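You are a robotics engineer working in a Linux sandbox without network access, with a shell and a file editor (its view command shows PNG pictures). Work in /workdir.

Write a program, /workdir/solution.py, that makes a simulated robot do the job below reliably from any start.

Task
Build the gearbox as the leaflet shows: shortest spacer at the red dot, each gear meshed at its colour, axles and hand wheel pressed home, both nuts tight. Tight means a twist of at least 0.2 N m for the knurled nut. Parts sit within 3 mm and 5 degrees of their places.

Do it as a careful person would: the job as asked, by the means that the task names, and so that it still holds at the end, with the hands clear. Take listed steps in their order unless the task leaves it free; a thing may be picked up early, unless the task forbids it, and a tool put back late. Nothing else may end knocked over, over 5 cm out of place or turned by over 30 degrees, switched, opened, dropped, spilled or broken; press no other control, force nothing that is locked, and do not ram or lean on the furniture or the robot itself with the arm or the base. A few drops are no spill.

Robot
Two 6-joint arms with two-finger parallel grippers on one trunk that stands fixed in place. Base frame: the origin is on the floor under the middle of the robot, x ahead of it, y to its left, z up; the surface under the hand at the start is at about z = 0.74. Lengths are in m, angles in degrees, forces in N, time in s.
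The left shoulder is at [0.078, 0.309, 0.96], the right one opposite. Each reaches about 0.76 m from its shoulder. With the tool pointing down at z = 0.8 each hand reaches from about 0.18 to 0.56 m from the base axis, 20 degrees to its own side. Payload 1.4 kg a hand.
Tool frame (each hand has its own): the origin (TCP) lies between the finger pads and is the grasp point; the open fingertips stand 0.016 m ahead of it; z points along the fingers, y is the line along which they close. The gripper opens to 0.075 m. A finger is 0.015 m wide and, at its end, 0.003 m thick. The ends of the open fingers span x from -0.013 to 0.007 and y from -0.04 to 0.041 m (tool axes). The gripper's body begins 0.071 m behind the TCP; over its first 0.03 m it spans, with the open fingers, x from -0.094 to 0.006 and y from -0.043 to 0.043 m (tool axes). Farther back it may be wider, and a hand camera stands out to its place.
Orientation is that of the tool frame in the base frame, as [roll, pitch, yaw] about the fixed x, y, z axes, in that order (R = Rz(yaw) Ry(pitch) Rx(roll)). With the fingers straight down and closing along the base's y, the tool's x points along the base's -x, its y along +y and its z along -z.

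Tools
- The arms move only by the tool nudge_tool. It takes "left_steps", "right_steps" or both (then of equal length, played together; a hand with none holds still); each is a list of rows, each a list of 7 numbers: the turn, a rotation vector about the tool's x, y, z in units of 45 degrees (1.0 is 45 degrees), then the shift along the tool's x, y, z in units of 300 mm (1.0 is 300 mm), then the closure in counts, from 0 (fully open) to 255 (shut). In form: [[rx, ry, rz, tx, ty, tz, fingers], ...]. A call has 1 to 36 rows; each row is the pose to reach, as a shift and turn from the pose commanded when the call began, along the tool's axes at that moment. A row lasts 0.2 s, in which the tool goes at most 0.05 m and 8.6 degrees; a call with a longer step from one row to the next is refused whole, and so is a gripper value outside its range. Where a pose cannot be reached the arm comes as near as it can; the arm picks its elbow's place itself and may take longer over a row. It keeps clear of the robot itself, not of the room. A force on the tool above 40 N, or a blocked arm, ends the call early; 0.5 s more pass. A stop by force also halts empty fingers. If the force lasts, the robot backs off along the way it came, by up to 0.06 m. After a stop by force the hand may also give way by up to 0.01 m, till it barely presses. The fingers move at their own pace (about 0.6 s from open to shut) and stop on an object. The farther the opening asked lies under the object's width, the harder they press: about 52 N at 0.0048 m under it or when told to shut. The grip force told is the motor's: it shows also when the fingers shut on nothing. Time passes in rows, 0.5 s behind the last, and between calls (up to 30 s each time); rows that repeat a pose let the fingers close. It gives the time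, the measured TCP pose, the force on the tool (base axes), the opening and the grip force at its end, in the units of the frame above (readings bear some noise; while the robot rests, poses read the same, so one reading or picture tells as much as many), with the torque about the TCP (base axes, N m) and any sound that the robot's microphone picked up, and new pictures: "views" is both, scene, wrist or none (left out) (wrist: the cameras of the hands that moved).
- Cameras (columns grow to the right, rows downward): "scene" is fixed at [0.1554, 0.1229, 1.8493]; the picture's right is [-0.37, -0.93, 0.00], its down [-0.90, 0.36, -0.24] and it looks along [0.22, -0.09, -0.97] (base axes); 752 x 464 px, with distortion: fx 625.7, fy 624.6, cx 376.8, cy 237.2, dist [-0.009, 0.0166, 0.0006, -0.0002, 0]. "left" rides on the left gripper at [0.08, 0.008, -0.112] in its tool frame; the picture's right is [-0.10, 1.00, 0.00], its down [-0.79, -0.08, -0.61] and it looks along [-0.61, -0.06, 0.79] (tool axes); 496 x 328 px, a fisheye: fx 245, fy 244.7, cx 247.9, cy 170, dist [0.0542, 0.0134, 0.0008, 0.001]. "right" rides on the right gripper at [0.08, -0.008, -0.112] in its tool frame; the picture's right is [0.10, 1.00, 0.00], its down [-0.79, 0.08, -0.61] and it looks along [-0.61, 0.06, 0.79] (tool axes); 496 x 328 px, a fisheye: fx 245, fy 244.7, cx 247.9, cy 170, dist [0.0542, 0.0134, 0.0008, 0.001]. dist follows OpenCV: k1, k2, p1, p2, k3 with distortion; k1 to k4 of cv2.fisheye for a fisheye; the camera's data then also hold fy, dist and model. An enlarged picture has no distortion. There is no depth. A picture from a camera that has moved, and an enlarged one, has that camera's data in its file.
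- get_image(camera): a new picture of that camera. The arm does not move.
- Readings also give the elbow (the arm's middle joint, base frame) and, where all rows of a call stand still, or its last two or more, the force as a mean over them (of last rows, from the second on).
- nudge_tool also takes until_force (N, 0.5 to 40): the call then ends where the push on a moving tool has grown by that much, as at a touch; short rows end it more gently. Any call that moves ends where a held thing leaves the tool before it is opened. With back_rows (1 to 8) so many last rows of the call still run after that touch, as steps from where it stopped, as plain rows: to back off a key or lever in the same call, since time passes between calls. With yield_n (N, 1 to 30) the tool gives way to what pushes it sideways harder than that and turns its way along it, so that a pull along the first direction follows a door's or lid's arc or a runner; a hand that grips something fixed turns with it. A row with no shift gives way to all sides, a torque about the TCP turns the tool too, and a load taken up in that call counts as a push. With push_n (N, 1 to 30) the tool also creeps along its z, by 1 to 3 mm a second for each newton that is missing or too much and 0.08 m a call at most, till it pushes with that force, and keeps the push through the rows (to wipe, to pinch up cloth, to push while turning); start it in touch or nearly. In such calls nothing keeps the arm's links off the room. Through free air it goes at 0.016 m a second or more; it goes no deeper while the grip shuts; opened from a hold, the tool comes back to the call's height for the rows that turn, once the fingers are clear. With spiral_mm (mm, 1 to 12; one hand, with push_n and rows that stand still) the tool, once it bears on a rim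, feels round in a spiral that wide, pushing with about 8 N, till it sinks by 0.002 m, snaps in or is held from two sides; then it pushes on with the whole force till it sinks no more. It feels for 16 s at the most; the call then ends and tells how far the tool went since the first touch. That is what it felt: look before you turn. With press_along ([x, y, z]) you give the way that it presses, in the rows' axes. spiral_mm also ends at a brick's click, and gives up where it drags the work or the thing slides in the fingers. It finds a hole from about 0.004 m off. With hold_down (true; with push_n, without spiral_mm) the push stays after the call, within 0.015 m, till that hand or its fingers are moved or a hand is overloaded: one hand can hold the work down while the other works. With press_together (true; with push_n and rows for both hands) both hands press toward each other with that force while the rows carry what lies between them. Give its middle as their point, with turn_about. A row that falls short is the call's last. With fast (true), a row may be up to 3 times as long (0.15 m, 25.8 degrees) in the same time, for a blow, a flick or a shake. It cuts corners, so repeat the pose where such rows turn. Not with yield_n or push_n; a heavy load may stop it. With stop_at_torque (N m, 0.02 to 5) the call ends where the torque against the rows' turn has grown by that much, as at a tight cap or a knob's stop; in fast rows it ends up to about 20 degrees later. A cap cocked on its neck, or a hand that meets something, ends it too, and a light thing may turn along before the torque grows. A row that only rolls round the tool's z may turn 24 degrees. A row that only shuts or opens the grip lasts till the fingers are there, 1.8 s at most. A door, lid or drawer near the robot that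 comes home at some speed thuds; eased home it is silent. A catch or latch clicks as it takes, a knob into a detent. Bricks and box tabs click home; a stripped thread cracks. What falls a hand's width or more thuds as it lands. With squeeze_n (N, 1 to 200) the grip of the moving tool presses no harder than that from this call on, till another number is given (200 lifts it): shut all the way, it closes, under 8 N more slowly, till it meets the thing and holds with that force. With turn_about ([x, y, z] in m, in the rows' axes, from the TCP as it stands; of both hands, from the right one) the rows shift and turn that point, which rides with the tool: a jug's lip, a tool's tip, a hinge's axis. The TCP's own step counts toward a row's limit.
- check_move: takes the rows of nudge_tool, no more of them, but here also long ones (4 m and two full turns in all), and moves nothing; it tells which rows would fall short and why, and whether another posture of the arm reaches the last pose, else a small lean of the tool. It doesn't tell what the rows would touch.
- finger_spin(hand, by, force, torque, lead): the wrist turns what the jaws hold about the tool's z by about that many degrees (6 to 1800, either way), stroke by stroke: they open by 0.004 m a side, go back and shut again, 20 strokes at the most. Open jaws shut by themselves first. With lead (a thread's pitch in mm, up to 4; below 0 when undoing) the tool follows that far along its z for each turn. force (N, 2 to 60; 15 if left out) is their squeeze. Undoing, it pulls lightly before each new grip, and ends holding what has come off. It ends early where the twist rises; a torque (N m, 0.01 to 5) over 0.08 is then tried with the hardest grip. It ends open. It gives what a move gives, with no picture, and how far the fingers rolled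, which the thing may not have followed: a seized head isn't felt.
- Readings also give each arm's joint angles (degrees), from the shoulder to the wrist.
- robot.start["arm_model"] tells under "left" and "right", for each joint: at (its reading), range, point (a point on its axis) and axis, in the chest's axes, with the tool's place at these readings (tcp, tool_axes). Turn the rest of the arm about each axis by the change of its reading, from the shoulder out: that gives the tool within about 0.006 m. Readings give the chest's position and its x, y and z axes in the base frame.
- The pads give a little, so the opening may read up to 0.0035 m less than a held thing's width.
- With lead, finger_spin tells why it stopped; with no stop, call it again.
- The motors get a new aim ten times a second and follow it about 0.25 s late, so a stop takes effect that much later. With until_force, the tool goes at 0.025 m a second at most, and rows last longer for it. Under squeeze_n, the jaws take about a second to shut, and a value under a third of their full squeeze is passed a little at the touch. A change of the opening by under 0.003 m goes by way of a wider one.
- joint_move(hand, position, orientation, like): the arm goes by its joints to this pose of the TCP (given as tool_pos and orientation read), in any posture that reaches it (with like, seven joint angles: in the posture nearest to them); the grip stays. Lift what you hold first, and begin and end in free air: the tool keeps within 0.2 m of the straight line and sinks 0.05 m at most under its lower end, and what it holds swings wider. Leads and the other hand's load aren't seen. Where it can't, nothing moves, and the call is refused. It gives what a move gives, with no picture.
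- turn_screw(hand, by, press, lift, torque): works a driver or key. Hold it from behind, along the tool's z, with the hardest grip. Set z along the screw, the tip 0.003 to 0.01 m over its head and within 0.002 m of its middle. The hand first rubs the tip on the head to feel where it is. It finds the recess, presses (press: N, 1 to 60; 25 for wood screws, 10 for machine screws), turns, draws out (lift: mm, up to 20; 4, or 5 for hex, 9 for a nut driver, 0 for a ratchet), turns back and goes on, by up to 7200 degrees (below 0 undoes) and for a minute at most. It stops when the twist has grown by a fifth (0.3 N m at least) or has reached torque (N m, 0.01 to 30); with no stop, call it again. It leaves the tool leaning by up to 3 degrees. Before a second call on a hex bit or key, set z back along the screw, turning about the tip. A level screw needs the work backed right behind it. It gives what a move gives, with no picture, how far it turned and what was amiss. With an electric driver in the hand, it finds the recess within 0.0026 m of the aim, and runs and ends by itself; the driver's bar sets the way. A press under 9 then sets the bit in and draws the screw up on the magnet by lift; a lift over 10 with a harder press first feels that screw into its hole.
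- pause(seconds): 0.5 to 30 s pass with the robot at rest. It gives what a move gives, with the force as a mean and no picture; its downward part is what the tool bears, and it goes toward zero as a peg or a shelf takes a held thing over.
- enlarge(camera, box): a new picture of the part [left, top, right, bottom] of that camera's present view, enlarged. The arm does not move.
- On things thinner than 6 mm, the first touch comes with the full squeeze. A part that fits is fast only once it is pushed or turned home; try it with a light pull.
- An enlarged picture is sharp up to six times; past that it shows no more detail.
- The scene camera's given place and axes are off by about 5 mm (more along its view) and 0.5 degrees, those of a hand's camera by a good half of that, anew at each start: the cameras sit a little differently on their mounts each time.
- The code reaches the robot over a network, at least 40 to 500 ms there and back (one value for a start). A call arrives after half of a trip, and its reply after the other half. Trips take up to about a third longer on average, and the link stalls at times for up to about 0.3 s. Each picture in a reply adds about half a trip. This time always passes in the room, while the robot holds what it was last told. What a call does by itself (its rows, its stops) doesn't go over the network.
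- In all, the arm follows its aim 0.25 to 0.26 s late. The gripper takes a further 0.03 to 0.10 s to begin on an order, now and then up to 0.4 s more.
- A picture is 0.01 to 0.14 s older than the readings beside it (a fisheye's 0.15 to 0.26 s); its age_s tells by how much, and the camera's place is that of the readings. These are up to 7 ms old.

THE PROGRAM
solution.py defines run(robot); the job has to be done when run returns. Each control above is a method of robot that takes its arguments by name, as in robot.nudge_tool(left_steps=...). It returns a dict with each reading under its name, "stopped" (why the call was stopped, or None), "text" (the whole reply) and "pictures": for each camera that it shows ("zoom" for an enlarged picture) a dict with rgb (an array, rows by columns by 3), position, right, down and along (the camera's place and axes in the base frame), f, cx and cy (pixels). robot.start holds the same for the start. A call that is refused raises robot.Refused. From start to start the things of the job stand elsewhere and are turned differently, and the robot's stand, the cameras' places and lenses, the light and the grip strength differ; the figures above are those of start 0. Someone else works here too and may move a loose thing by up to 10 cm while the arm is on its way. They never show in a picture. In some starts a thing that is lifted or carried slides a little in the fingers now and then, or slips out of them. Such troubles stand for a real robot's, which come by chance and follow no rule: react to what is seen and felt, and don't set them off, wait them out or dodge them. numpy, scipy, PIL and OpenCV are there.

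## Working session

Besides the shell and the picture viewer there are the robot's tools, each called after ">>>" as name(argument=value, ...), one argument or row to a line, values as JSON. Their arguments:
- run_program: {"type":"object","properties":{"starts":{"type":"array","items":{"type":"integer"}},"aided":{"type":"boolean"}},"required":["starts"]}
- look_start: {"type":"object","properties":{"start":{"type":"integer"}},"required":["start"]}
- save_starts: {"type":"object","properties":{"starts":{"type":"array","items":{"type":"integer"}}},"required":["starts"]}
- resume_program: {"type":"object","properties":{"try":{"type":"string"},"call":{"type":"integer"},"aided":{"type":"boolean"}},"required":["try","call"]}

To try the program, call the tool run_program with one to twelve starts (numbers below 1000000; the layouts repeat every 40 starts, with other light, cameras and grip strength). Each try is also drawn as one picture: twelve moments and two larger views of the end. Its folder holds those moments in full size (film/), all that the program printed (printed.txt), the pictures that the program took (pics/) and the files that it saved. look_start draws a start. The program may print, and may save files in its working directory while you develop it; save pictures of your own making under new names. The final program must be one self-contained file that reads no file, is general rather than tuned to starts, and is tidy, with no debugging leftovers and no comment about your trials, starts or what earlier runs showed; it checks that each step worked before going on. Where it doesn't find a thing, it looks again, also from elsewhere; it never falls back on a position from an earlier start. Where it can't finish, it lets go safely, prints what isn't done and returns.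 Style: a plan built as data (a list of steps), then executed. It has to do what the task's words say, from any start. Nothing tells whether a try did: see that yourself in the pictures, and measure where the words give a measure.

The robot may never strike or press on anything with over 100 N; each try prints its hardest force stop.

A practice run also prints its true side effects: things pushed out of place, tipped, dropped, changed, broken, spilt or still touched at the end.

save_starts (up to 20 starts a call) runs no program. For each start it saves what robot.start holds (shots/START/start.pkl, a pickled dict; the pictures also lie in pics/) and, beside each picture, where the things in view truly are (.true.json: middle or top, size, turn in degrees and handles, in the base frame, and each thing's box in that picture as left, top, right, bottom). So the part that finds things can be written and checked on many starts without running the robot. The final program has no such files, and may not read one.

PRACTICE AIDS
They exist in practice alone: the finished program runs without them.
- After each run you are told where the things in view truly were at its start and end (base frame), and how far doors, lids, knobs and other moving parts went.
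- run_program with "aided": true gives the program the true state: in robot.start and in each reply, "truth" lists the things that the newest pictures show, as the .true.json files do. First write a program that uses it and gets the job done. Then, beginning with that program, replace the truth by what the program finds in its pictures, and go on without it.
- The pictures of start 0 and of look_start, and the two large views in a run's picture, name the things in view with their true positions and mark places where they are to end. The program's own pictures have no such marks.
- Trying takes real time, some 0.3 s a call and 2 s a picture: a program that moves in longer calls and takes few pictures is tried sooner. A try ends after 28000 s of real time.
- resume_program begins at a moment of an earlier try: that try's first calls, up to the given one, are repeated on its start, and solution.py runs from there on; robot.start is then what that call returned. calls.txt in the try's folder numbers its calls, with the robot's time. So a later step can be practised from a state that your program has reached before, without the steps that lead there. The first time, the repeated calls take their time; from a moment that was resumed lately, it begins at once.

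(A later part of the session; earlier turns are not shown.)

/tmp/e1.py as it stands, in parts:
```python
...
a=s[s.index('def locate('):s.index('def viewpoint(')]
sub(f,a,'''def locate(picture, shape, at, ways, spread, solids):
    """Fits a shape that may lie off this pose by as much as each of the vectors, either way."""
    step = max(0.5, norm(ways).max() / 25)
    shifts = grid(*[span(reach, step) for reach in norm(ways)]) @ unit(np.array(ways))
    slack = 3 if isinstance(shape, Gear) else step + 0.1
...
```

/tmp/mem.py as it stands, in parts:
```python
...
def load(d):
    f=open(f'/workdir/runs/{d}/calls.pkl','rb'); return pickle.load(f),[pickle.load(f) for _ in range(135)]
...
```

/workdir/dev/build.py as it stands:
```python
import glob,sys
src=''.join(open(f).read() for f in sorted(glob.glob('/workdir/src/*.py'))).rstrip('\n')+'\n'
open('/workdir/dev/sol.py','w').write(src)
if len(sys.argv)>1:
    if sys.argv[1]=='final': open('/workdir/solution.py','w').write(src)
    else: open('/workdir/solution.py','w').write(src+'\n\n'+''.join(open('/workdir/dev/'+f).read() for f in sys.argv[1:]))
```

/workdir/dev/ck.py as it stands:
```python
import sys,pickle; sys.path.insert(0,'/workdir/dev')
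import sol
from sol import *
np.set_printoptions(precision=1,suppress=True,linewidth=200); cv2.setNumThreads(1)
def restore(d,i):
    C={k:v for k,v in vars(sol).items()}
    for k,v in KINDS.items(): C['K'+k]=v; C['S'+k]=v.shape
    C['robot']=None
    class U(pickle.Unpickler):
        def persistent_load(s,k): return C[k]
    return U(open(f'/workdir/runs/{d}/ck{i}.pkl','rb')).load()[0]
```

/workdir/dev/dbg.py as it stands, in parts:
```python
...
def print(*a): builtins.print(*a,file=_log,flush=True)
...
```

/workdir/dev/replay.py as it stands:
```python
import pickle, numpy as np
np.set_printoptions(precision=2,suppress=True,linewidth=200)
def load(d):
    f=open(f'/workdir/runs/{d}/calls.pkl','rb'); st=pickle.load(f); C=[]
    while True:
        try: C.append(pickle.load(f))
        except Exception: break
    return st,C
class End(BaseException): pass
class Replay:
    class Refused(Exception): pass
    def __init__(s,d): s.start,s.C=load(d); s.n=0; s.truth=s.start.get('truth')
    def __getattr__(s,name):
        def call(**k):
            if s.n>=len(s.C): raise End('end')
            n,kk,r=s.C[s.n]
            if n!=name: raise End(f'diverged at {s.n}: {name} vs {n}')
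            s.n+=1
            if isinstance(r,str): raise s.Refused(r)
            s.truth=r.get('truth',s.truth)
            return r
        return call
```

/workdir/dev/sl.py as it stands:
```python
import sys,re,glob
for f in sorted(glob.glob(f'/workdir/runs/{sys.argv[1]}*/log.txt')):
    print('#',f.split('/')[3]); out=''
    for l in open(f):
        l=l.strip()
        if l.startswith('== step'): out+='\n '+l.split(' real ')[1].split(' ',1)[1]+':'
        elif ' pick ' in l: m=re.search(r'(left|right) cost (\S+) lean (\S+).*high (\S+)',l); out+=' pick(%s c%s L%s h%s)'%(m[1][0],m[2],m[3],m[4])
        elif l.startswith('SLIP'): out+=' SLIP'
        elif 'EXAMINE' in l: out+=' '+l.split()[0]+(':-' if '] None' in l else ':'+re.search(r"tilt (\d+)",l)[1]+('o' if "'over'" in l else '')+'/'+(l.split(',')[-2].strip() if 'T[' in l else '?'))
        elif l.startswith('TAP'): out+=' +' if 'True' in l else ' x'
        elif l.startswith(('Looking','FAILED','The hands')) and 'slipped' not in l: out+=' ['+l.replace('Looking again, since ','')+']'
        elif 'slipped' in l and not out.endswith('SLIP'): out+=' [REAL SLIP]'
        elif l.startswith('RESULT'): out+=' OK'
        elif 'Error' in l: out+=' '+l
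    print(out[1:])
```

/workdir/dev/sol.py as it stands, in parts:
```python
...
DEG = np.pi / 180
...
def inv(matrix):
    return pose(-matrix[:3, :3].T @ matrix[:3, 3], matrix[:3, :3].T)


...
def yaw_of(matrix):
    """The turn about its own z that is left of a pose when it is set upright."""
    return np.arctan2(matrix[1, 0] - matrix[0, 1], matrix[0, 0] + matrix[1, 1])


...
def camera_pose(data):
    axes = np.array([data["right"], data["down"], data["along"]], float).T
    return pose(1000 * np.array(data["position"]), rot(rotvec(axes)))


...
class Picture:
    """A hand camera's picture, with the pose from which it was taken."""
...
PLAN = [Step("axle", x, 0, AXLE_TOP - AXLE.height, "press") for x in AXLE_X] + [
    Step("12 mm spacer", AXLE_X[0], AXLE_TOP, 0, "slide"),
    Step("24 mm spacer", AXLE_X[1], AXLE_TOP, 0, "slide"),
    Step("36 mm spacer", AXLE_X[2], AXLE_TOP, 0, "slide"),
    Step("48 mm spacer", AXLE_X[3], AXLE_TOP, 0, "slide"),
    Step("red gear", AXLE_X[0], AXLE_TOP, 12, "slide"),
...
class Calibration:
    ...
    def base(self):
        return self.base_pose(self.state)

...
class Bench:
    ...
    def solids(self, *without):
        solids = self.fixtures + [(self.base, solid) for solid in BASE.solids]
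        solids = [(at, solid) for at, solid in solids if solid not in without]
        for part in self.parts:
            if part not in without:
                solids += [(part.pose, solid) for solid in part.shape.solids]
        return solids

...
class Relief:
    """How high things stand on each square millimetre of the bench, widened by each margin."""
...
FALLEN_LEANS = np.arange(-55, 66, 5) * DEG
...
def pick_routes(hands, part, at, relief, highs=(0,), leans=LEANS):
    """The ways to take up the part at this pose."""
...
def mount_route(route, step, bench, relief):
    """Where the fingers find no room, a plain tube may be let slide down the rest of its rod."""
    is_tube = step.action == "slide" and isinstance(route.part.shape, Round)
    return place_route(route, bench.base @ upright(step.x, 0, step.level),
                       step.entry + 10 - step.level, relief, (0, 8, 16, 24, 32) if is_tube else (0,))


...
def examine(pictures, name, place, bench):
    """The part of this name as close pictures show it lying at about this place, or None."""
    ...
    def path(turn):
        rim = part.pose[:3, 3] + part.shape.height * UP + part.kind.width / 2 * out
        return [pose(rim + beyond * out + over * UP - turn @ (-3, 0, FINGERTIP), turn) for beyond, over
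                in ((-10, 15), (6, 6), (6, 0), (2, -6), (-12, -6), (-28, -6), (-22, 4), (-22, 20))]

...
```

View /tmp/a.png

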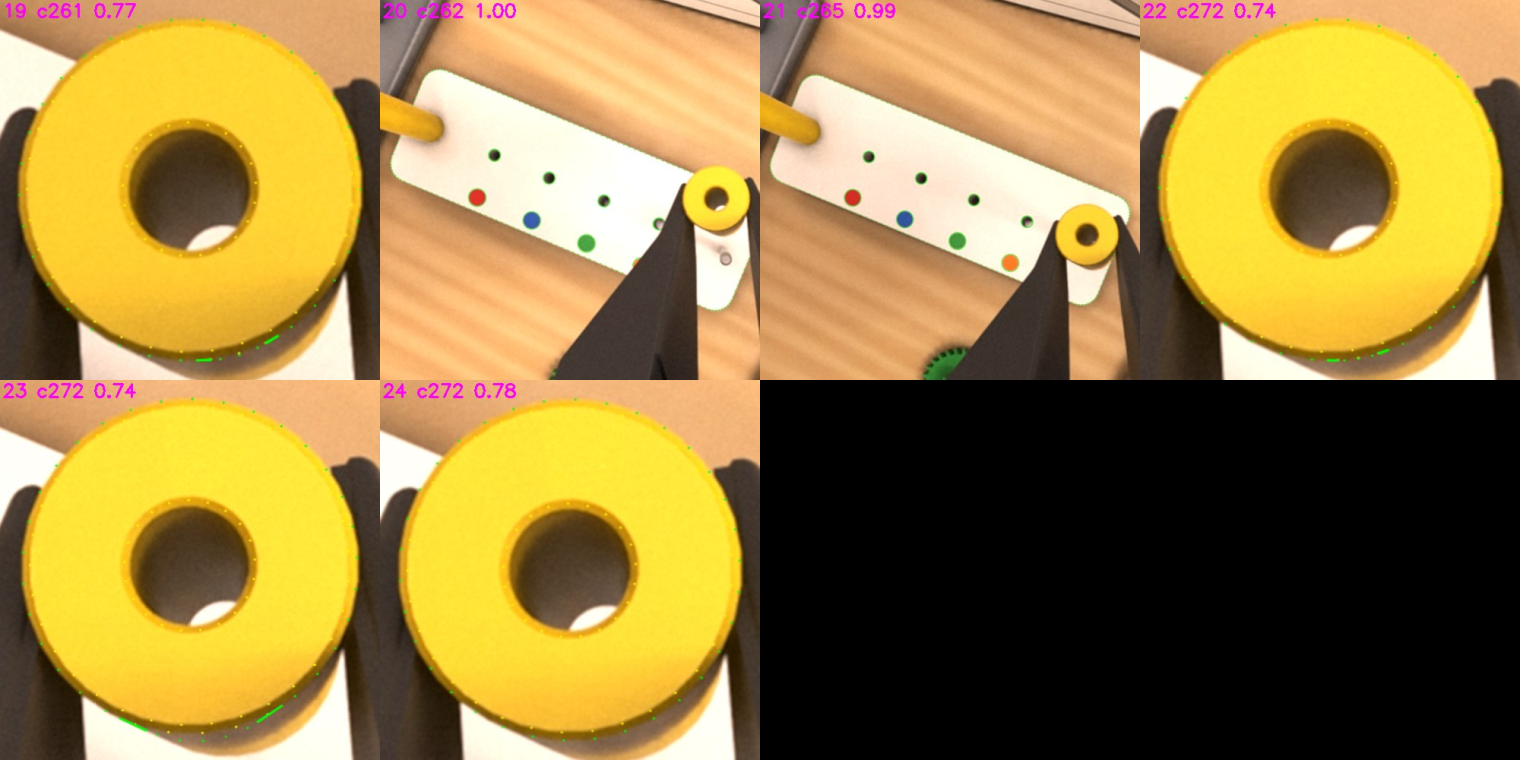

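```bash
cd /workdir; cat dev/tl.py; python3 dev/tl.py 031_start89 pillar base | sed -n '1,200p' | awk 'NR>25 && NR<60' | cut -c1-200
```

```text
import sys; sys.path.insert(0,'/workdir/dev')
from replay import load
st,C=load(sys.argv[1]); o=sum(1 for _ in open(f'/workdir/runs/{sys.argv[1]}/calls.txt'))-len(C); seen=set()
for i,(n,k,r) in enumerate(C):
    if isinstance(r,str): continue
    for t in r.get('truth',[]):
        if any(a in t['name'] for a in sys.argv[2:]):
            s=(t['name'],*[round(1000*v) for v in t['centre'][:2]+t['foot_top_z']],t['tilt'],t['yaw'])
            if s not in seen: seen.add(s); print(i+1+o,n,*s)
203 nudge_tool gearbox pillar 397 134 763 788 90 179.0
204 nudge_tool gearbox pillar 430 -98 740 776 82 177.0
258 nudge_tool gearbox pillar 432 -99 740 776 82 178.0
259 nudge_tool gearbox pillar 431 -98 767 806 80 179.0
260 nudge_tool gearbox pillar 529 11 861 924 3 167.0
263 nudge_tool gearbox pillar 510 -4 858 921 3 166.0
264 nudge_tool gearbox pillar 508 -4 852 916 3 166.0
266 nudge_tool gearbox pillar 508 -4 849 912 3 166.0
267 nudge_tool gearbox pillar 510 -3 844 907 2 166.0
268 nudge_tool gearbox pillar 510 -3 844 907 2 167.0
269 nudge_tool gearbox pillar 511 -2 844 907 2 166.0
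270 nudge_tool gearbox pillar 509 -3 857 920 2 166.0
271 nudge_tool gearbox pillar 531 12 861 924 2 167.0
274 nudge_tool gearbox pillar 510 -2 856 920 5 166.0
275 nudge_tool gearbox pillar 509 -2 852 916 5 166.0
277 nudge_tool gearbox pillar 508 -3 851 915 5 166.0
278 nudge_tool gearbox pillar 508 -4 844 908 5 166.0
279 nudge_tool gearbox pillar 507 -5 844 907 3 167.0
280 nudge_tool gearbox pillar 509 -4 844 907 4 167.0
281 nudge_tool gearbox pillar 507 -5 856 920 5 166.0
282 nudge_tool gearbox pillar 526 12 858 922 5 167.0
285 nudge_tool gearbox pillar 507 -3 855 920 5 166.0
286 nudge_tool gearbox pillar 507 -4 854 918 5 166.0
288 nudge_tool gearbox pillar 507 -3 847 911 5 166.0
289 nudge_tool gearbox pillar 505 -4 844 907 4 166.0
290 nudge_tool gearbox pillar 505 -4 844 907 3 166.0
291 nudge_tool gearbox pillar 508 -3 844 907 4 166.0
292 nudge_tool gearbox pillar 506 -4 856 920 5 166.0
293 nudge_tool gearbox pillar 528 7 861 925 5 166.0
296 nudge_tool gearbox pillar 509 -4 854 919 5 166.0
299 nudge_tool gearbox pillar 508 -4 850 914 6 166.0
300 nudge_tool gearbox pillar 508 -5 844 908 5 166.0
301 nudge_tool gearbox pillar 507 -5 844 907 4 166.0
302 nudge_tool gearbox pillar 510 -4 844 907 4 166.0
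```

```bash
cd /workdir; python3 dev/sl.py 031 | grep -A40 start80 | head -48 | cut -c1-190
```

```text
# 031_start80
 axle: pick(l c0.0 L20 h0) + OK
 48 mm spacer: pick(l c2.6 L0 h0) + OK
 orange gear: pick(r c1.1 L0 h0) SLIP c208:8/8 pick(r c1.1 L-5 h0) + OK
 pillar: pick(r c2.4 L35 h0) SLIP c283:90/90 pick(l c2.0 L-45 h2) x x + [the pillar is not to be seen at its seat.] c378:117/117 pick(r c2.3 L35 h0) + OK
 pillar: pick(l c5.6 L90 h2) c434:90/90 pick(r c1.3 L-45 h0) x + + [the pillar is not to be seen at its seat.] c566:- c575:- c584:- c592:0/0 [no hand gets at the pillar.] c632:- c640:- c648:
 bridge: pick(l c0.7 L5 h0) SLIP c705:2/3 [no hand gets at the bridge.] c744:2/3 [FAILED 14 no hand gets at the bridge]
# 031_start81
 pillar: pick(r c1.3 L0 h0) SLIP c150:90/90 pick(r c1.2 L0 h0) + OK
 pillar: pick(r c1.5 L-55 h0) SLIP c229:78/102 pick(r c2.1 L-55 h5) + OK
 nut: pick(r c0.5 L0 h0) SLIP c309:- c317:1/? pick(r c0.5 L0 h0) + OK
# 031_start82
 axle: pick(l c0.0 L20 h0) + OK
 48 mm spacer: pick(l c4.1 L40 h0) SLIP c172:90/90 pick(l c6.5 L95 h0) c192:90/90 pick(r c3.2 L-45 h2) + OK
 orange gear: pick(r c1.6 L20 h0) [the orange gear is not where it was.] pick(r c1.6 L20 h0) + OK
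 hand wheel: pick(r c0.8 L20 h0) SLIP c326:0/? pick(r c0.8 L20 h0) + OK
# 031_start83
 axle: pick(l c0.4 L30 h0) + OK
 48 mm spacer: pick(l c3.9 L35 h0) SLIP c175:0/0 pick(l c4.0 L35 h0) + OK
 orange gear: pick(r c2.0 L30 h0) + OK
 hand wheel: pick(r c1.2 L30 h0) SLIP c276:15/? pick(r c1.9 L30 h0) + OK
# 031_start84
 axle: pick(l c0.0 L20 h0) SLIP c146:90/0 pick(l c0.0 L20 h0) + OK
 axle: pick(l c0.0 L20 h0) SLIP c220:- c229:0/0 pick(l c0.0 L20 h0) + OK
 48 mm spacer: pick(l c3.3 L20 h0) SLIP c302:0/0 pick(l c3.4 L20 h0) + OK
# 031_start85
 nut: pick(r c1.9 L35 h0) SLIP c154:0/? pick(r c1.9 L35 h0) x x + OK
 nut: pick(l c8.7 L50 h0) SLIP c249:- c257:0/? pick(l c1.9 L40 h0) + OK
 axle: pick(l c0.3 L20 h0) SLIP c333:90/90 pick(l c0.3 L20 h0) + OK
# 031_start86
 axle: pick(l c0.0 L20 h0) + OK
 48 mm spacer: pick(l c2.7 L0 h0) + OK
 orange gear: pick(l c2.6 L45 h0) SLIP c203:0/0 pick(l c2.6 L45 h0) + OK
 pillar: pick(r c2.0 L30 h0) SLIP c278:89/90 pick(r c2.2 L35 h0) + OK
 pillar: [no hand gets at the pillar.] c349:91/90 [no hand gets at the pillar.] c389:- c398:1/0 [FAILED 13 no hand gets at the pillar]
 bridge: pick(l c0.5 L0 h0) SLIP c449:1/0 pick(l c1.5 L0 h8) + OK
# 031_start88
 pillar: pick(r c2.0 L30 h0) SLIP c160:- c168:0/0 pick(r c2.0 L30 h0) + OK
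 pillar: pick(r c1.6 L20 h0) SLIP c241:0/0 pick(r c1.6 L20 h0) + OK
 nut: pick(r c1.5 L30 h0) [the nut is not where it was.] pick(l c1.3 L25 h0) SLIP c352:- c362:1/? pick(l c1.3 L20 h0) + OK
# 031_start89
```

```bash
cd /workdir; export OMP_NUM_THREADS=1; grep -E "bridge" runs/031_start80/log.txt | cut -c1-200; ls runs/031_start80/*.jpg | grep ex; cat dev/t_fall.py; cat src/60_bench.py src/65_search.py | sed -n '/^class Bench/,$p'
```

```text
== step 14 call 657 t 1423.7 real 2415 bridge
 c657 pick bridge [331.0 319.0] left cost 0.7 lean 5 yaws 88 354 drop 0 high 0
   v110 see_loose bridge 0.96 [2.0 1.5 -0.1] [-0.1 -0.0 -0.4]
   v111 see_loose bridge 0.67 [1.9 1.4 0.1] [-0.1 -0.0 -0.5]
   v112 see_loose bridge 1.00 [-0.5 0.6 0.5] [0.0 -0.0 -0.0]
   v113 see_loose bridge 0.63 [-0.5 0.5 0.6] [-0.0 -0.0 -0.0]
Looking again, since the bridge slipped out of the fingers.
 c705 EXAMINE bridge [368.5 279.9 756.0] ('[365.2 273.9 758.8]', 'tilt 2', '') T[363, 276, 752, 765, 3, -120.0]
Looking again, since no hand gets at the bridge.
 c744 EXAMINE bridge [365.3 281.4 760.0] ('[365.2 274.1 758.6]', 'tilt 2', '') T[363, 276, 752, 765, 3, -120.0]
FAILED 14 no hand gets at the bridge
runs/031_start80/ex208.jpg
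runs/031_start80/ex283.jpg
runs/031_start80/ex378.jpg
runs/031_start80/ex434.jpg
runs/031_start80/ex566.jpg
runs/031_start80/ex575.jpg
runs/031_start80/ex584.jpg
runs/031_start80/ex592.jpg
runs/031_start80/ex632.jpg
runs/031_start80/ex640.jpg
runs/031_start80/ex648.jpg
runs/031_start80/ex656.jpg
runs/031_start80/ex705.jpg
runs/031_start80/ex744.jpg
"""planner on made-up fallen poses"""
import sys,time; sys.path.insert(0,'/workdir/dev')
from ck import *
def tipped(shape, spot, yaw, tilt):
    turn = rot(tilt * radial(yaw)); place = spot[:3, 3] - turn @ shape.middle
    return pose((*place[:2], spot[2, 3] - (shape.corners @ turn[2]).min()), turn)
rng=np.random.default_rng(1)
for d in sys.argv[1:]:
  for i,tilt,over in ((1,90,0),(2,77,0),(4,90,0),(7,90,0),(9,20,0),(9,0,1),(9,90,0),(13,90,0),(14,0,0),(15,90,0),(15,0,1),(17,0,1)):
    job=restore(d,i); b=job.bench; st=PLAN[i]; old=b.loose(st.part)[0]; b.parts.remove(old); kind=(OVERTURNED if over else KINDS)[st.part]
    spots=b.free_spots(Part('red gear',old.pose)); spot=spots[rng.integers(12)]
    part=Part(st.part,tipped(kind.shape,spot,rng.uniform(0,6.3),tilt*DEG) if i!=14 else raised(old.pose,-12),kind); b.parts.append(part); t=time.time()
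    c,r,s=best_plan(job.hands,part,st,b)
    if c==np.inf: print('  picks',[(r.hand.name[0],round(r.lean/DEG),r.high,round(r.cost,1)) for r in pick_routes(job.hands,part,part.pose,Relief(b.solids(part)),(5,),np.arange(-55,115,5)*DEG)],len(b.free_spots(part)),b.base[:2,3],part.pose[:3,2])
    print(st.part,tilt,over,spot[:2,3],'cost %.1f'%c,r.hand and (r.hand.name,round(r.lean/DEG),r.high,r.drop),s is not None and round(tilt_of(s)/DEG),'%.0fs'%(time.time()-t),flush=True)
class Bench:
    """Where everything stands."""

    def __init__(self, base):
        self.base = base
        self.trays, self.fixtures, self.parts = [], [], []

    def move_base(self, to):
        self.base = to
        for part in self.parts:
            if part.seat is not None:
                part.pose = to @ part.seat

    def seat(self, part, seat):
        part.seat, part.pose, part.fallen = seat, self.base @ seat, False

    def mounted(self, step):
        return next((part for part in self.parts if part.name == step.part and part.seat is not None
                     and abs(part.seat[0, 3] - step.x) < 5), None)

    def loose(self, name):
        return [part for part in self.parts if part.name == name and part.seat is None]

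    def missing(self, name):
        return KINDS[name].count - sum(part.name == name for part in self.parts)

    def solids(self, *without):
        solids = self.fixtures + [(self.base, solid) for solid in BASE.solids]
        solids = [(at, solid) for at, solid in solids if solid not in without]
        for part in self.parts:
            if part not in without:
                solids += [(part.pose, solid) for solid in part.shape.solids]
        return solids

    def standing(self, place, yaw=0.0):
        """The pose of a thing that stands at this place, on a tray or on the bench top."""
        on_tray = any(np.abs(carry(inv(tray), (*place[:2], TABLE))).max() < 122 for tray in self.trays)
        return upright(*place[:2], TRAY if on_tray else TABLE, yaw)

    def covered(self, at, *without):
        """Whether another part stands at this place."""
        others = [(part.pose, solid) for part in self.parts if part not in without
                  for solid in part.shape.solids]
        return hidden(at[:3, 3] + 500 * UP, at[None, :3, 3], others)[0]

    def sighting(self, pictures, shape, at, reach):
        """The pose near this one at which the pictures show the shape best, and its score."""
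        solids = self.solids()
        views = nearest_views(pictures, carry(at, shape.corners[::5] * (1, 1, 0) + shape.height * UP),
                              solids)
        if not views:
            return at, 0.0
        at, _ = best_shift(views, shape, at, square(reach, 3), 3.5, solids)
        return best_shift(views, shape, at, square(3, 1), 2.5, solids)

    def free_spots(self, part):
        """Poses on the bare bench top, clear of everything; those near the base plate first."""
        relief, spots = Relief(self.solids(part)), []
        room = MAP_STEP * cv2.distanceTransform(self.bare.astype(np.uint8), cv2.DIST_L2, 3)
        for i, j in 12 * np.argwhere(room[::12, ::12] > part.shape.radius + 22):
            spot = upright(MAP_X[i], MAP_Y[j], TABLE)
            if relief.margin(carry(spot, square(part.shape.size, 5) + 13 * UP)) == MARGINS[-1]:
                spots.append(spot)
        handy = 0.7 * self.base[:3, 3] + 0.3 * part.pose[:3, 3] - (80, 0, 0)
        return sorted(spots, key=lambda spot: norm(spot[:3, 3] - handy))

    def find_base(self, pictures):
        """Finds the base plate anew, with what is mounted on it."""
        last = upright(*self.base[:2, 3], TABLE + PLATE, yaw_of(self.base))
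        unknown = BASE.solids + [part for part in self.parts if part.seat is None]

        def fit_near(at, reach):
            self.move_base(at)
            views = nearest_views(pictures, carry(at, BASE_FACE))
            at, _ = best_shift(views, BASE, at, square(reach, 6), 6, self.solids(*unknown))
            self.move_base(at)
            return fit(views, BASE, at, (9, 9, 0, 0, 0, 0.1), (9, 6, 4, 2.5, 1.5), self.solids(*unknown))
        found = fit_near(last, 0)
        if found.support < 0.75:
            found = best_fit([found] + [fit_near(last @ upright(0, 0, 0, yaw), 120)
                                        for yaw in span(40, 4) * DEG])
        self.move_base(found.pose if found.support > 0.55 else last)

    def find_fixtures(self, pictures, colours):
        self.bare = cv2.medianBlur(paint_key(colours, "wood").astype(np.float32), 5) > 0.5
        self.trays = [fit(sorted(pictures, key=lambda p: norm(p.eye - at[:3, 3]))[:10], TRAY_RIM, at,
                          (9, 9, 0, 0, 0, 0.1), (6, 4, 3)).pose
                      for at in map_match(colours, TRAY_RIM, span(20, 2) * DEG, 2)]
        leaflet, = map_match(colours, LEAFLET, span(30, 2) * DEG, 1)
        self.fixtures = [(leaflet, solid) for solid in LEAFLET.solids]
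        self.trays.sort(key=lambda at: -at[1, 3])
        for tray, rack in zip(self.trays, (AXLE_RACK, GEAR_RACK)):
            self.fixtures += [(tray, solid) for solid in TRAY_RIM.solids + rack]

    def guesses(self, pictures, colours, shape, count):
        if shape is AXLE:
            return [pose(place) for place in carry(self.trays[0], SOCKETS)]
        if shape is BRIDGE:
            colours = bench_map(pictures, TABLE + 22)
            at, = map_match(colours, shape, span(90, 2) * DEG, 1)
            hole = square(8, 2) + (AXLE_X[3], 0, 0)
            return [min((at @ upright(0, 0, 16, flip) for flip in (0, np.pi)), key=lambda at: sample(
                paint_key(colours, shape.paint), map_pixels(carry(at, hole))[None]).mean())]
        return [self.standing(place) for place in map_blobs(colours, shape, 3 * count + 4)]

    def take_stock(self, pictures, held):
        """Finds all parts anew that are not mounted, held or known to have fallen."""
        colours = bench_map(pictures, TRAY + 3)
        self.find_fixtures(pictures, colours)
        self.parts = [part for part in self.parts
                      if part.seat is not None or part.fallen or part in held]
        for paint, least in LEAST_SCORE.items():
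            names = [name for name, kind in KINDS.items() if kind.shape.paint == paint
                     for _ in range(self.missing(name))]
            if not names:
                continue
            found = [{name: self.sighting(pictures, KINDS[name].shape, at, 15) for name in set(names)}
                     for at in self.guesses(pictures, colours, KINDS[names[0]].shape, len(names))]
            distinct, taken = [], []
            for options in sorted(found, key=lambda options: -max(score for _, score in options.values())):
                at, _ = max(options.values(), key=lambda option: option[1])
                if all(norm(at[:2, 3] - other[:2, 3]) > 13 for other in taken) and not self.covered(at):
                    taken.append(at)
                    distinct.append(options)
            scores = np.reshape([options[name][1] for options in distinct for name in names], (-1, len(names)))
            for i, j in zip(*linear_sum_assignment(scores, maximize=True)):
                if scores[i, j] > least:
                    self.parts.append(Part(names[j], distinct[i][names[j]][0]))
```

View /workdir/runs/031_start80/ex705.jpg

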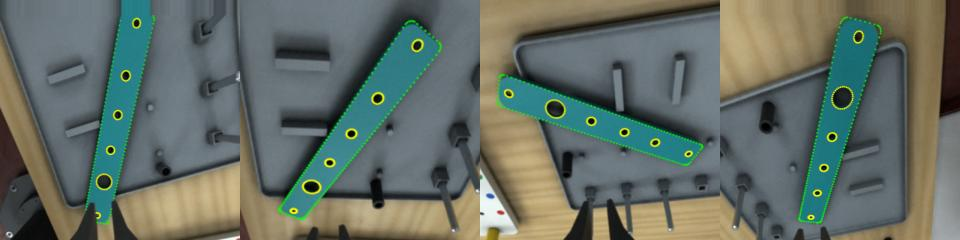

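```bash
cd /workdir; export OMP_NUM_THREADS=1; python3 dev/build.py >/dev/null; cat > /tmp/t1.py <<'E'
import sys; sys.path.insert(0,'/workdir/dev')
from ck import *
def exam(d,n):
    job=restore(d,f'e{n}'); name,place,ps,truth=pickle.load(open(f'/workdir/runs/{d}/ex{n}.pkl','rb')); pics=[]
    for h,lens,w in ps:
        h=next(x for x in job.hands if x.name==h); h.read=camera_pose(lens)@inv(h.read_mount); h.width=w; pics.append(Picture(lens,h))
    return job,pics,name,place,truth
if __name__=='__main__':
  job,pics,name,place,_=exam('031_start80',705); b=job.bench
  part=examine(pics,name,place,b); b.parts.append(part); rel=Relief(b.solids(part))
  print(part.pose, yaw_of(b.base)/DEG, b.base[:2,3])
  for r in pick_routes(job.hands,part,part.pose,rel,(0,4,8),FALLEN_LEANS):
    print(r.hand.name,round(r.lean/DEG),r.high,round(r.pick_yaw/DEG),'%.1f'%r.cost,'%.1f'%mount_route(r,PLAN[14],b,rel).cost)
E
cp /tmp/t1.py dev/exm.py; python3 dev/exm.py
```

```text
[[ -0.5   0.9  -0.  365.3]
 [ -0.9  -0.5  -0.  273.9]
 [ -0.    0.    1.  755.9]
 [  0.    0.    0.    1. ]] 173.88465108669627 [424.7  56.8]
```

```bash
cd /workdir; grep -E "EXAMINE" runs/031_start80/log.txt runs/031_start86/log.txt runs/031_start92/log.txt runs/031_start98/log.txt runs/031_start84/log.txt runs/031_start85/log.txt| cut -c6-200; python3 - <<'E'
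from PIL import Image
import numpy as np
ims=[Image.open(f'/workdir/runs/031_start{s}/ex{n}.jpg') for s,n in ((80,592),(86,398),(86,349))]
Image.fromarray(np.vstack([np.array(i) for i in ims])).save('/tmp/a.png')
E
```

```text
031_start80/log.txt: c208 EXAMINE orange gear [420.6 -143.7 764.0] ('[418.9 -145.4 765.6]', 'tilt 8', '') T[420, -144, 742, 788, 8, -45.0]
031_start80/log.txt: c283 EXAMINE pillar [527.2 -56.3 752.0] ('[529.6 -55.8 750.0]', 'tilt 90', '') T[529, -54, 736, 764, 90, -75.0]
031_start80/log.txt: c378 EXAMINE pillar [535.7 106.8 764.0] ('[539.8 103.9 762.7]', 'tilt 117', '') T[537, 108, 736, 790, 117, -23.0]
031_start80/log.txt: c434 EXAMINE pillar [270.0 -20.0 750.0] ('[273.6 -19.4 750.2]', 'tilt 90', '') T[273, -19, 736, 764, 90, 0.0]
031_start80/log.txt: c566 EXAMINE pillar [464.2 -151.8 748.0] None T[532, 49, 762, 824, 0, 32.0]
031_start80/log.txt: c575 EXAMINE pillar [506.7 -141.8 772.0] None T[532, 49, 762, 824, 0, 32.0]
031_start80/log.txt: c584 EXAMINE pillar [196.7 288.2 760.0] None T[140, 99, 43, 68, 90, 56.0]
031_start80/log.txt: c592 EXAMINE pillar [539.2 45.7 760.0] ('[534.2 45.7 793.0]', 'tilt 0', '') T[532, 49, 762, 824, 0, 32.0]
031_start80/log.txt: c632 EXAMINE pillar [459.1 -156.7 764.0] None T[532, 49, 762, 824, 0, 32.0]
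031_start80/log.txt: c640 EXAMINE pillar [506.6 -141.7 764.0] None T[532, 49, 762, 824, 0, 32.0]
031_start80/log.txt: c648 EXAMINE pillar [436.6 -174.2 796.0] None T[532, 49, 762, 824, 0, 32.0]
031_start80/log.txt: c656 EXAMINE pillar [611.6 -136.7 768.0] None T[532, 49, 762, 824, 0, 32.0]
031_start80/log.txt: c705 EXAMINE bridge [368.5 279.9 756.0] ('[365.2 273.9 758.8]', 'tilt 2', '') T[363, 276, 752, 765, 3, -120.0]
031_start80/log.txt: c744 EXAMINE bridge [365.3 281.4 760.0] ('[365.2 274.1 758.6]', 'tilt 2', '') T[363, 276, 752, 765, 3, -120.0]
031_start86/log.txt: c203 EXAMINE orange gear [521.3 -144.3 760.0] ('[522.4 -140.3 761.1]', 'tilt 0', '') T[521, -139, 744, 778, 0, -87.0]
031_start86/log.txt: c278 EXAMINE pillar [659.5 48.9 756.0] ('[671.4 45.3 750.3]', 'tilt 89', '') T[669, 47, 737, 762, 90, 171.0]
031_start86/log.txt: c349 EXAMINE pillar [658.9 48.4 756.0] ('[670.8 44.9 750.3]', 'tilt 91', '') T[669, 47, 737, 762, 90, 171.0]
031_start86/log.txt: c389 EXAMINE pillar [573.0 -57.0 760.0] None T[669, 47, 737, 762, 90, 171.0]
031_start86/log.txt: c398 EXAMINE pillar [473.0 55.5 776.0] ('[465.9 57.4 793.0]', 'tilt 1', '') T[465, 59, 762, 824, 0, 154.0]
031_start86/log.txt: c449 EXAMINE bridge [449.7 416.5 764.0] ('[450.5 417.2 758.6]', 'tilt 1', '') T[448, 419, 756, 762, 0, -114.0]
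031_start92/log.txt: c148 EXAMINE axle [518.3 398.4 752.0] None T[482, 359, 744, 832, 0, -93.0]
031_start92/log.txt: c157 EXAMINE axle [405.8 205.9 784.0] None T[473, 194, 744, 832, 0, -93.0]
031_start92/log.txt: c166 EXAMINE axle [363.3 -41.6 764.0] None T[473, 194, 744, 832, 0, -93.0]
031_start92/log.txt: c176 EXAMINE axle [440.8 168.4 744.0] None T[473, 194, 744, 832, 0, -93.0]
031_start92/log.txt: c184 EXAMINE axle [505.8 188.4 756.0] None T[473, 194, 744, 832, 0, -93.0]
031_start92/log.txt: c256 EXAMINE axle [489.4 150.8 756.0] None T[492, 145, 739, 768, 104, -158.0]
031_start92/log.txt: c266 EXAMINE axle [404.4 208.3 784.0] None T[492, 145, 739, 768, 104, -158.0]
031_start92/log.txt: c274 EXAMINE axle [469.4 175.8 780.0] None T[492, 145, 739, 768, 104, -158.0]
031_start92/log.txt: c283 EXAMINE axle [474.4 113.3 784.0] None T[492, 145, 739, 768, 104, -158.0]
031_start92/log.txt: c292 EXAMINE axle [361.9 -36.7 764.0] None T[426, 8, 746, 834, 0, -114.0]
031_start92/log.txt: c371 EXAMINE 48 mm spacer [429.7 176.1 768.0] ('[430.3 177.2 768.1]', 'tilt 0', '') T[431, 170, 744, 792, 0, -84.0]
031_start98/log.txt: c153 EXAMINE axle [398.9 194.3 752.0] None T[504, 297, 744, 832, 0, -88.0]
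031_start98/log.txt: c162 EXAMINE axle [418.9 249.3 800.0] None T[504, 297, 744, 832, 0, -88.0]
031_start98/log.txt: c171 EXAMINE axle [418.9 59.3 760.0] ('[417.7 62.5 760.5]', 'tilt 86', '') T[602, 123, 740, 748, 90, 179.0]
031_start98/log.txt: c246 EXAMINE 24 mm spacer [529.3 254.8 752.0] ('[533.0 254.8 751.0]', 'tilt 90', '') T[520, 258, 741, 760, 90, -148.0]
031_start98/log.txt: c286 EXAMINE 24 mm spacer [531.8 255.0 748.0] ('[533.1 254.7 751.0]', 'tilt 90', '') T[520, 258, 741, 760, 90, -148.0]
031_start84/log.txt: c146 EXAMINE axle [567.7 243.9 748.0] ('[571.9 244.8 744.1]', 'tilt 90', '') T[536, 327, 744, 832, 0, -87.0]
031_start84/log.txt: c220 EXAMINE axle [529.0 502.0 772.0] None T[530, 437, 744, 832, 0, -87.0]
031_start84/log.txt: c229 EXAMINE axle [536.5 334.5 792.0] ('[534.5 332.7 788.0]', 'tilt 0', '') T[536, 327, 744, 832, 0, -96.0]
031_start84/log.txt: c302 EXAMINE 48 mm spacer [503.1 275.3 768.0] ('[505.3 274.3 764.5]', 'tilt 0', '') T[507, 270, 740, 788, 0, 166.0]
031_start85/log.txt: c154 EXAMINE nut [552.1 -96.1 752.0] ('[554.8 -94.5 751.2]', 'tilt 0', '') None
031_start85/log.txt: c249 EXAMINE nut [589.8 -136.3 756.0] None None
031_start85/log.txt: c257 EXAMINE nut [609.8 -1.3 748.0] ('[613.1 1.9 747.5]', 'tilt 0', '') None
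031_start85/log.txt: c333 EXAMINE axle [532.4 229.0 744.0] ('[531.8 229.6 744.1]', 'tilt 90', '') T[531, 233, 738, 750, 90, -72.0]
```

View /tmp/a.png

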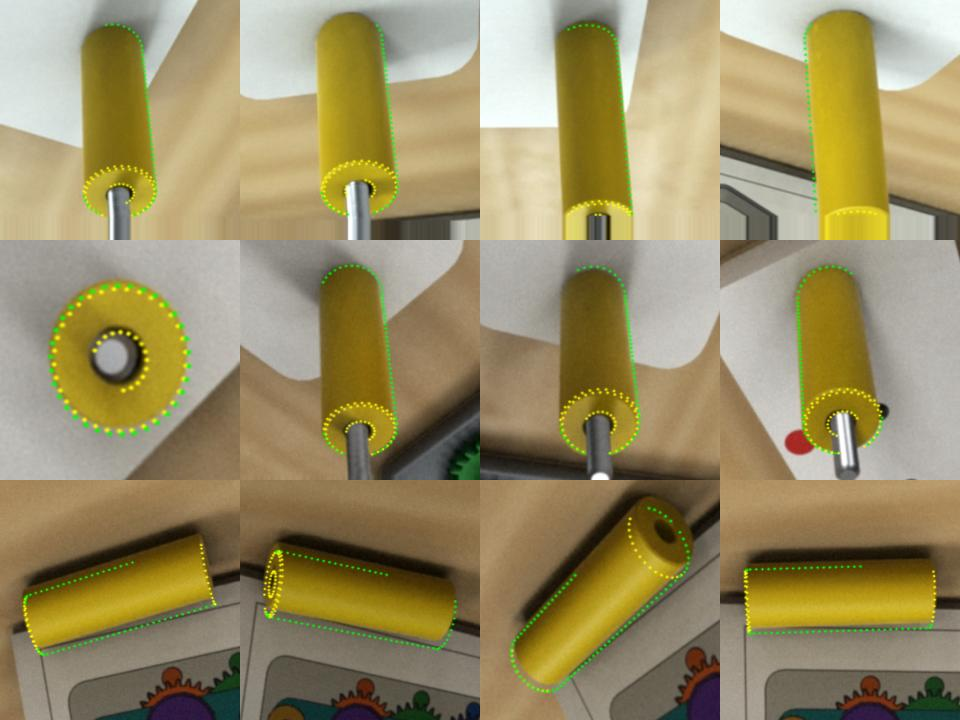

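```bash
cd /workdir; grep -nE "see_grip|TAP|pick pillar" runs/031_start80/log.txt | cut -c1-130 | sed -n 7,40p
```

```text
77: c234 pick pillar [565.0 -30.5] right cost 2.4 lean 35 yaws 30 40 drop 0 high 0
84: c284 pick pillar [559.6 -48.2] left cost 2.0 lean -45 yaws 20 90 drop 0 high 2
88:   v30 see_grip pillar 0.56 [0.0 -0.5 0.1] [-0.0 -0.0 -0.0]
89:   v31 see_grip pillar 0.52 [-1.0 -1.6 0.5] [-1.8 0.9 0.1]
90:   v32 see_grip pillar 0.53 [0.2 -1.2 1.0] [0.1 -0.2 0.0]
91:   v33 see_grip pillar 0.46 [0.0 -0.3 1.2] [-1.5 -0.1 -0.0]
92:   v34 see_grip pillar 0.57 [-0.7 -2.0 0.4] [0.3 0.7 -0.1]
93:   v35 see_grip pillar 0.38 [-0.1 0.9 0.6] [-1.1 0.1 0.0]
94:   v36 see_grip pillar 0.60 [0.9 -4.9 0.5] [-1.4 -0.8 0.1]
102:  TAP False aside [0.0 0.0] sway [0.0 0.0] h -8.4
104:   v39 see_grip pillar 0.66 [0.0 0.3 0.1] [0.3 -0.0 0.0]
105:   v40 see_grip pillar 0.64 [-0.7 -1.8 0.3] [-2.5 0.6 0.0]
106:   v41 see_grip pillar 0.62 [0.0 -0.5 -0.4] [0.3 -0.0 0.0]
107:   v42 see_grip pillar 0.58 [-1.1 0.6 0.8] [-1.0 1.0 0.1]
108:   v43 see_grip pillar 0.68 [-0.4 0.3 -0.8] [1.8 0.4 -0.0]
109:   v44 see_grip pillar 0.52 [0.3 2.3 2.0] [-0.4 -0.3 -0.0]
110:   v45 see_grip pillar 0.64 [1.0 1.6 -0.3] [3.5 -1.2 0.2]
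118:  TAP False aside [0.0 0.0] sway [0.0 0.0] h -8.0
120:   v48 see_grip pillar 0.65 [-0.0 0.3 0.2] [0.3 -0.0 0.0]
121:   v49 see_grip pillar 0.60 [-0.1 0.9 0.9] [-0.3 -0.1 -0.0]
122:   v50 see_grip pillar 0.66 [0.8 1.3 0.3] [1.6 -0.9 0.1]
123:   v51 see_grip pillar 0.66 [-0.1 -0.6 0.8] [-1.9 0.1 0.0]
124:   v52 see_grip pillar 0.63 [1.4 2.7 -0.2] [3.6 -1.5 0.2]
125:   v53 see_grip pillar 0.56 [-0.9 0.6 1.5] [-1.7 0.7 0.1]
126:   v54 see_grip pillar 0.43 [0.2 -1.9 0.3] [0.8 -0.3 0.1]
133:  TAP True aside [-1.1 0.6] sway [0.0 0.0] h -3.7
149: c379 pick pillar [618.0 -207.5] right cost 2.3 lean 35 yaws 40 40 drop 0 high 0
154:   v66 see_grip pillar 0.87 [-0.2 -0.3 -0.4] [-0.2 -0.2 0.0]
161:  TAP True aside [0.0 0.0] sway [0.0 0.0] h -4.7
173: c409 pick pillar [536.6 131.4] left cost 5.6 lean 90 yaws 280 290 drop 0 high 2
178:   v74 see_grip pillar 0.91 [0.3 0.5 -0.3] [-0.3 0.0 -0.1]
180: c434 pick pillar [273.8 11.6] right cost 1.3 lean -45 yaws 90 150 drop 0 high 0
184:   v77 see_grip pillar 0.52 [0.1 0.2 0.5] [0.3 -0.1 -0.0]
185:   v78 see_grip pillar 0.48 [0.3 -0.4 0.8] [-0.7 -1.0 -0.0]
```

```bash
cd /workdir; python3 - <<'E'
from PIL import Image
import numpy as np
ims=[Image.open(f'/workdir/runs/031_start80/v{n:03d}.jpg').resize((380,380)) for n in (30,36,39,77)]
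Image.fromarray(np.hstack([np.array(i) for i in ims])).save('/tmp/a.png')
E
sed -n '/^class Round/,/^class Gear/p' src/40_shapes.py; grep -n "^PILLAR\|^def spacer\|^AXLE\|^NUT\|^HAND_WHEEL\|^LEAFLET" -A2 src/40_shapes.py src/60_bench.py | cut -c1-170
```

```text
class Round(Shape):
    """A stack of drums (radius, foot, top) on one axis, with circles (radius, height) on top."""

    def __init__(self, paint, drums, circles=(), chamfer=0.0):
        self.drums = [(radius, foot + chamfer, top - chamfer) for radius, foot, top in drums]
        super().__init__(paint, [Solid(np.vstack([drum(*d).corners, drum(r - chamfer, *z).corners]))
                                 for d, (r, *z) in zip(self.drums, drums)])
        self.circles, self.radius = circles, max(d[0] for d in drums)

    def all_edges(self, eye):
        pieces = [ring_edges(height * UP, radius, outline=False) for radius, height in self.circles]
        facing = np.arctan2(eye[1], eye[0])
        for radius, foot, top in self.drums:
            half = np.arccos(min(1.0, radius / np.hypot(eye[0], eye[1])))
            near, far = (facing - half, facing + half), (facing + half, facing - half + 2 * np.pi)
            for level, open_face in ((top, eye[2] > top), (foot, eye[2] < foot)):
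                if open_face:
                    pieces.append(ring_edges(level * UP, radius, arc=far))
                if half > 0:
                    pieces.append(ring_edges(level * UP, radius, outline=not open_face, arc=near))
            for out in radial(near) if half > 0 else ():
                pieces.append(line_edges(radius * out + foot * UP, radius * out + top * UP, out))
        edges = joined(pieces)
        own = [(np.eye(4), solid) for solid in self.solids]
        backed = hidden(eye, edges.points + 0.6 * edges.outward, own, beyond=200)
        return edges._replace(outline=edges.outline & ~backed)


class Rod(Round):
    """A rod or tube with chamfered ends. It is sought by its cap as much as by its sides, and by
    their contrast rather than by a colour."""

    def __init__(self, radius, length, chamfer, *bore):
        circles = [(each, length) for each in (radius - chamfer, *bore)]
        super().__init__("steel", [(radius, 0, length)], circles, chamfer)
        self.cues = [self, Shape("steel", self.solids, joined(
            [ring_edges(z * UP, r) for r, z in circles + [(radius, length - chamfer)]]))]


def spacer(length):
    return Round("black", [(7, 0, length)], [(6.5, length), (4.9, length)], 0.5)


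Teeth = namedtuple("Teeth", "count root foot top")
WHEEL_TEETH = Teeth(28, 25.4, 0.0, 8.0)
PINION_TEETH = Teeth(12, 9.4, 8.0, 22.0)
TOOTH = 4.2                     # a tooth's length


def tooth_edges(teeth):
    """The rim of a toothed wheel's upper face; one tooth points along x."""
    pieces, pitch, half = [], 2 * np.pi / teeth.count, 1.3 / teeth.root
    for angle in pitch * np.arange(teeth.count):
        pieces.append(ring_edges(teeth.top * UP, teeth.root, outline=False,
                                 arc=(angle + half, angle + pitch - half)))
    return joined(pieces)


class Gear(Shape):
src/40_shapes.py:63:def spacer(length):
src/40_shapes.py-64-    return Round("black", [(7, 0, length)], [(6.5, length), (4.9, length)], 0.5)
src/40_shapes.py-65-
--
src/40_shapes.py:156:AXLE = Rod(4, 88, 1.5)
src/40_shapes.py-157-HUB = Round("orange", [(9, 7.5, 34)], [(8.5, 34), (4.8, 34)], 0.5)
src/40_shapes.py-158-HUB_ROD = Rod(9, 26.5, 0.5, 4.8)
src/40_shapes.py:159:PILLAR = Round("yellow", [(10, 0, 62)], [(9.5, 62), (3.9, 62)], 0.5)
src/40_shapes.py:160:NUT = Round("brass", [(12.7, 3, 13), (8, 0, 3.4)], [(12.5, 13), (3.9, 13)], 0.3)
src/40_shapes.py:161:HAND_WHEEL = Round("purple", [(21.55, 0, 15.5)])
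src/40_shapes.py-162-BRIDGE_HOLES = joined([ring_edges((x, 0, 6), radius, hole=True, outline=False)
src/40_shapes.py-163-                       for x, radius in zip(STUD_X + AXLE_X, (3.8, 3.8, 4.8, 4.8, 4.8, 10))])
--
src/40_shapes.py:171:AXLE_RACK = [block((x - 7, x + 7), (y - 7, y + 7), (0, 26)) for x, y, _ in SOCKETS] \
src/40_shapes.py-172-    + [block((6, 12), (y - 3, y + 3), (0, 12)) for _, y, _ in SOCKETS] \
src/40_shapes.py-173-    + [block(xs, (y - 5, y + 5), (0, top)) for y in (-35, 25)
--
src/40_shapes.py:176:LEAFLET = Shape("grey", [block((0.4 * z, 180), (-212, 212), (0, z + 20)) for z in range(0, 280, 20)],
src/40_shapes.py-177-                joined([line_edges((0, -210, 2), (0, 210, 2), (-1, 0, 0), 8)]
src/40_shapes.py-178-                       + [line_edges((0, y, 2), (40, y, 102), (0, y, 0), 5) for y in (-212, 212)]))
```

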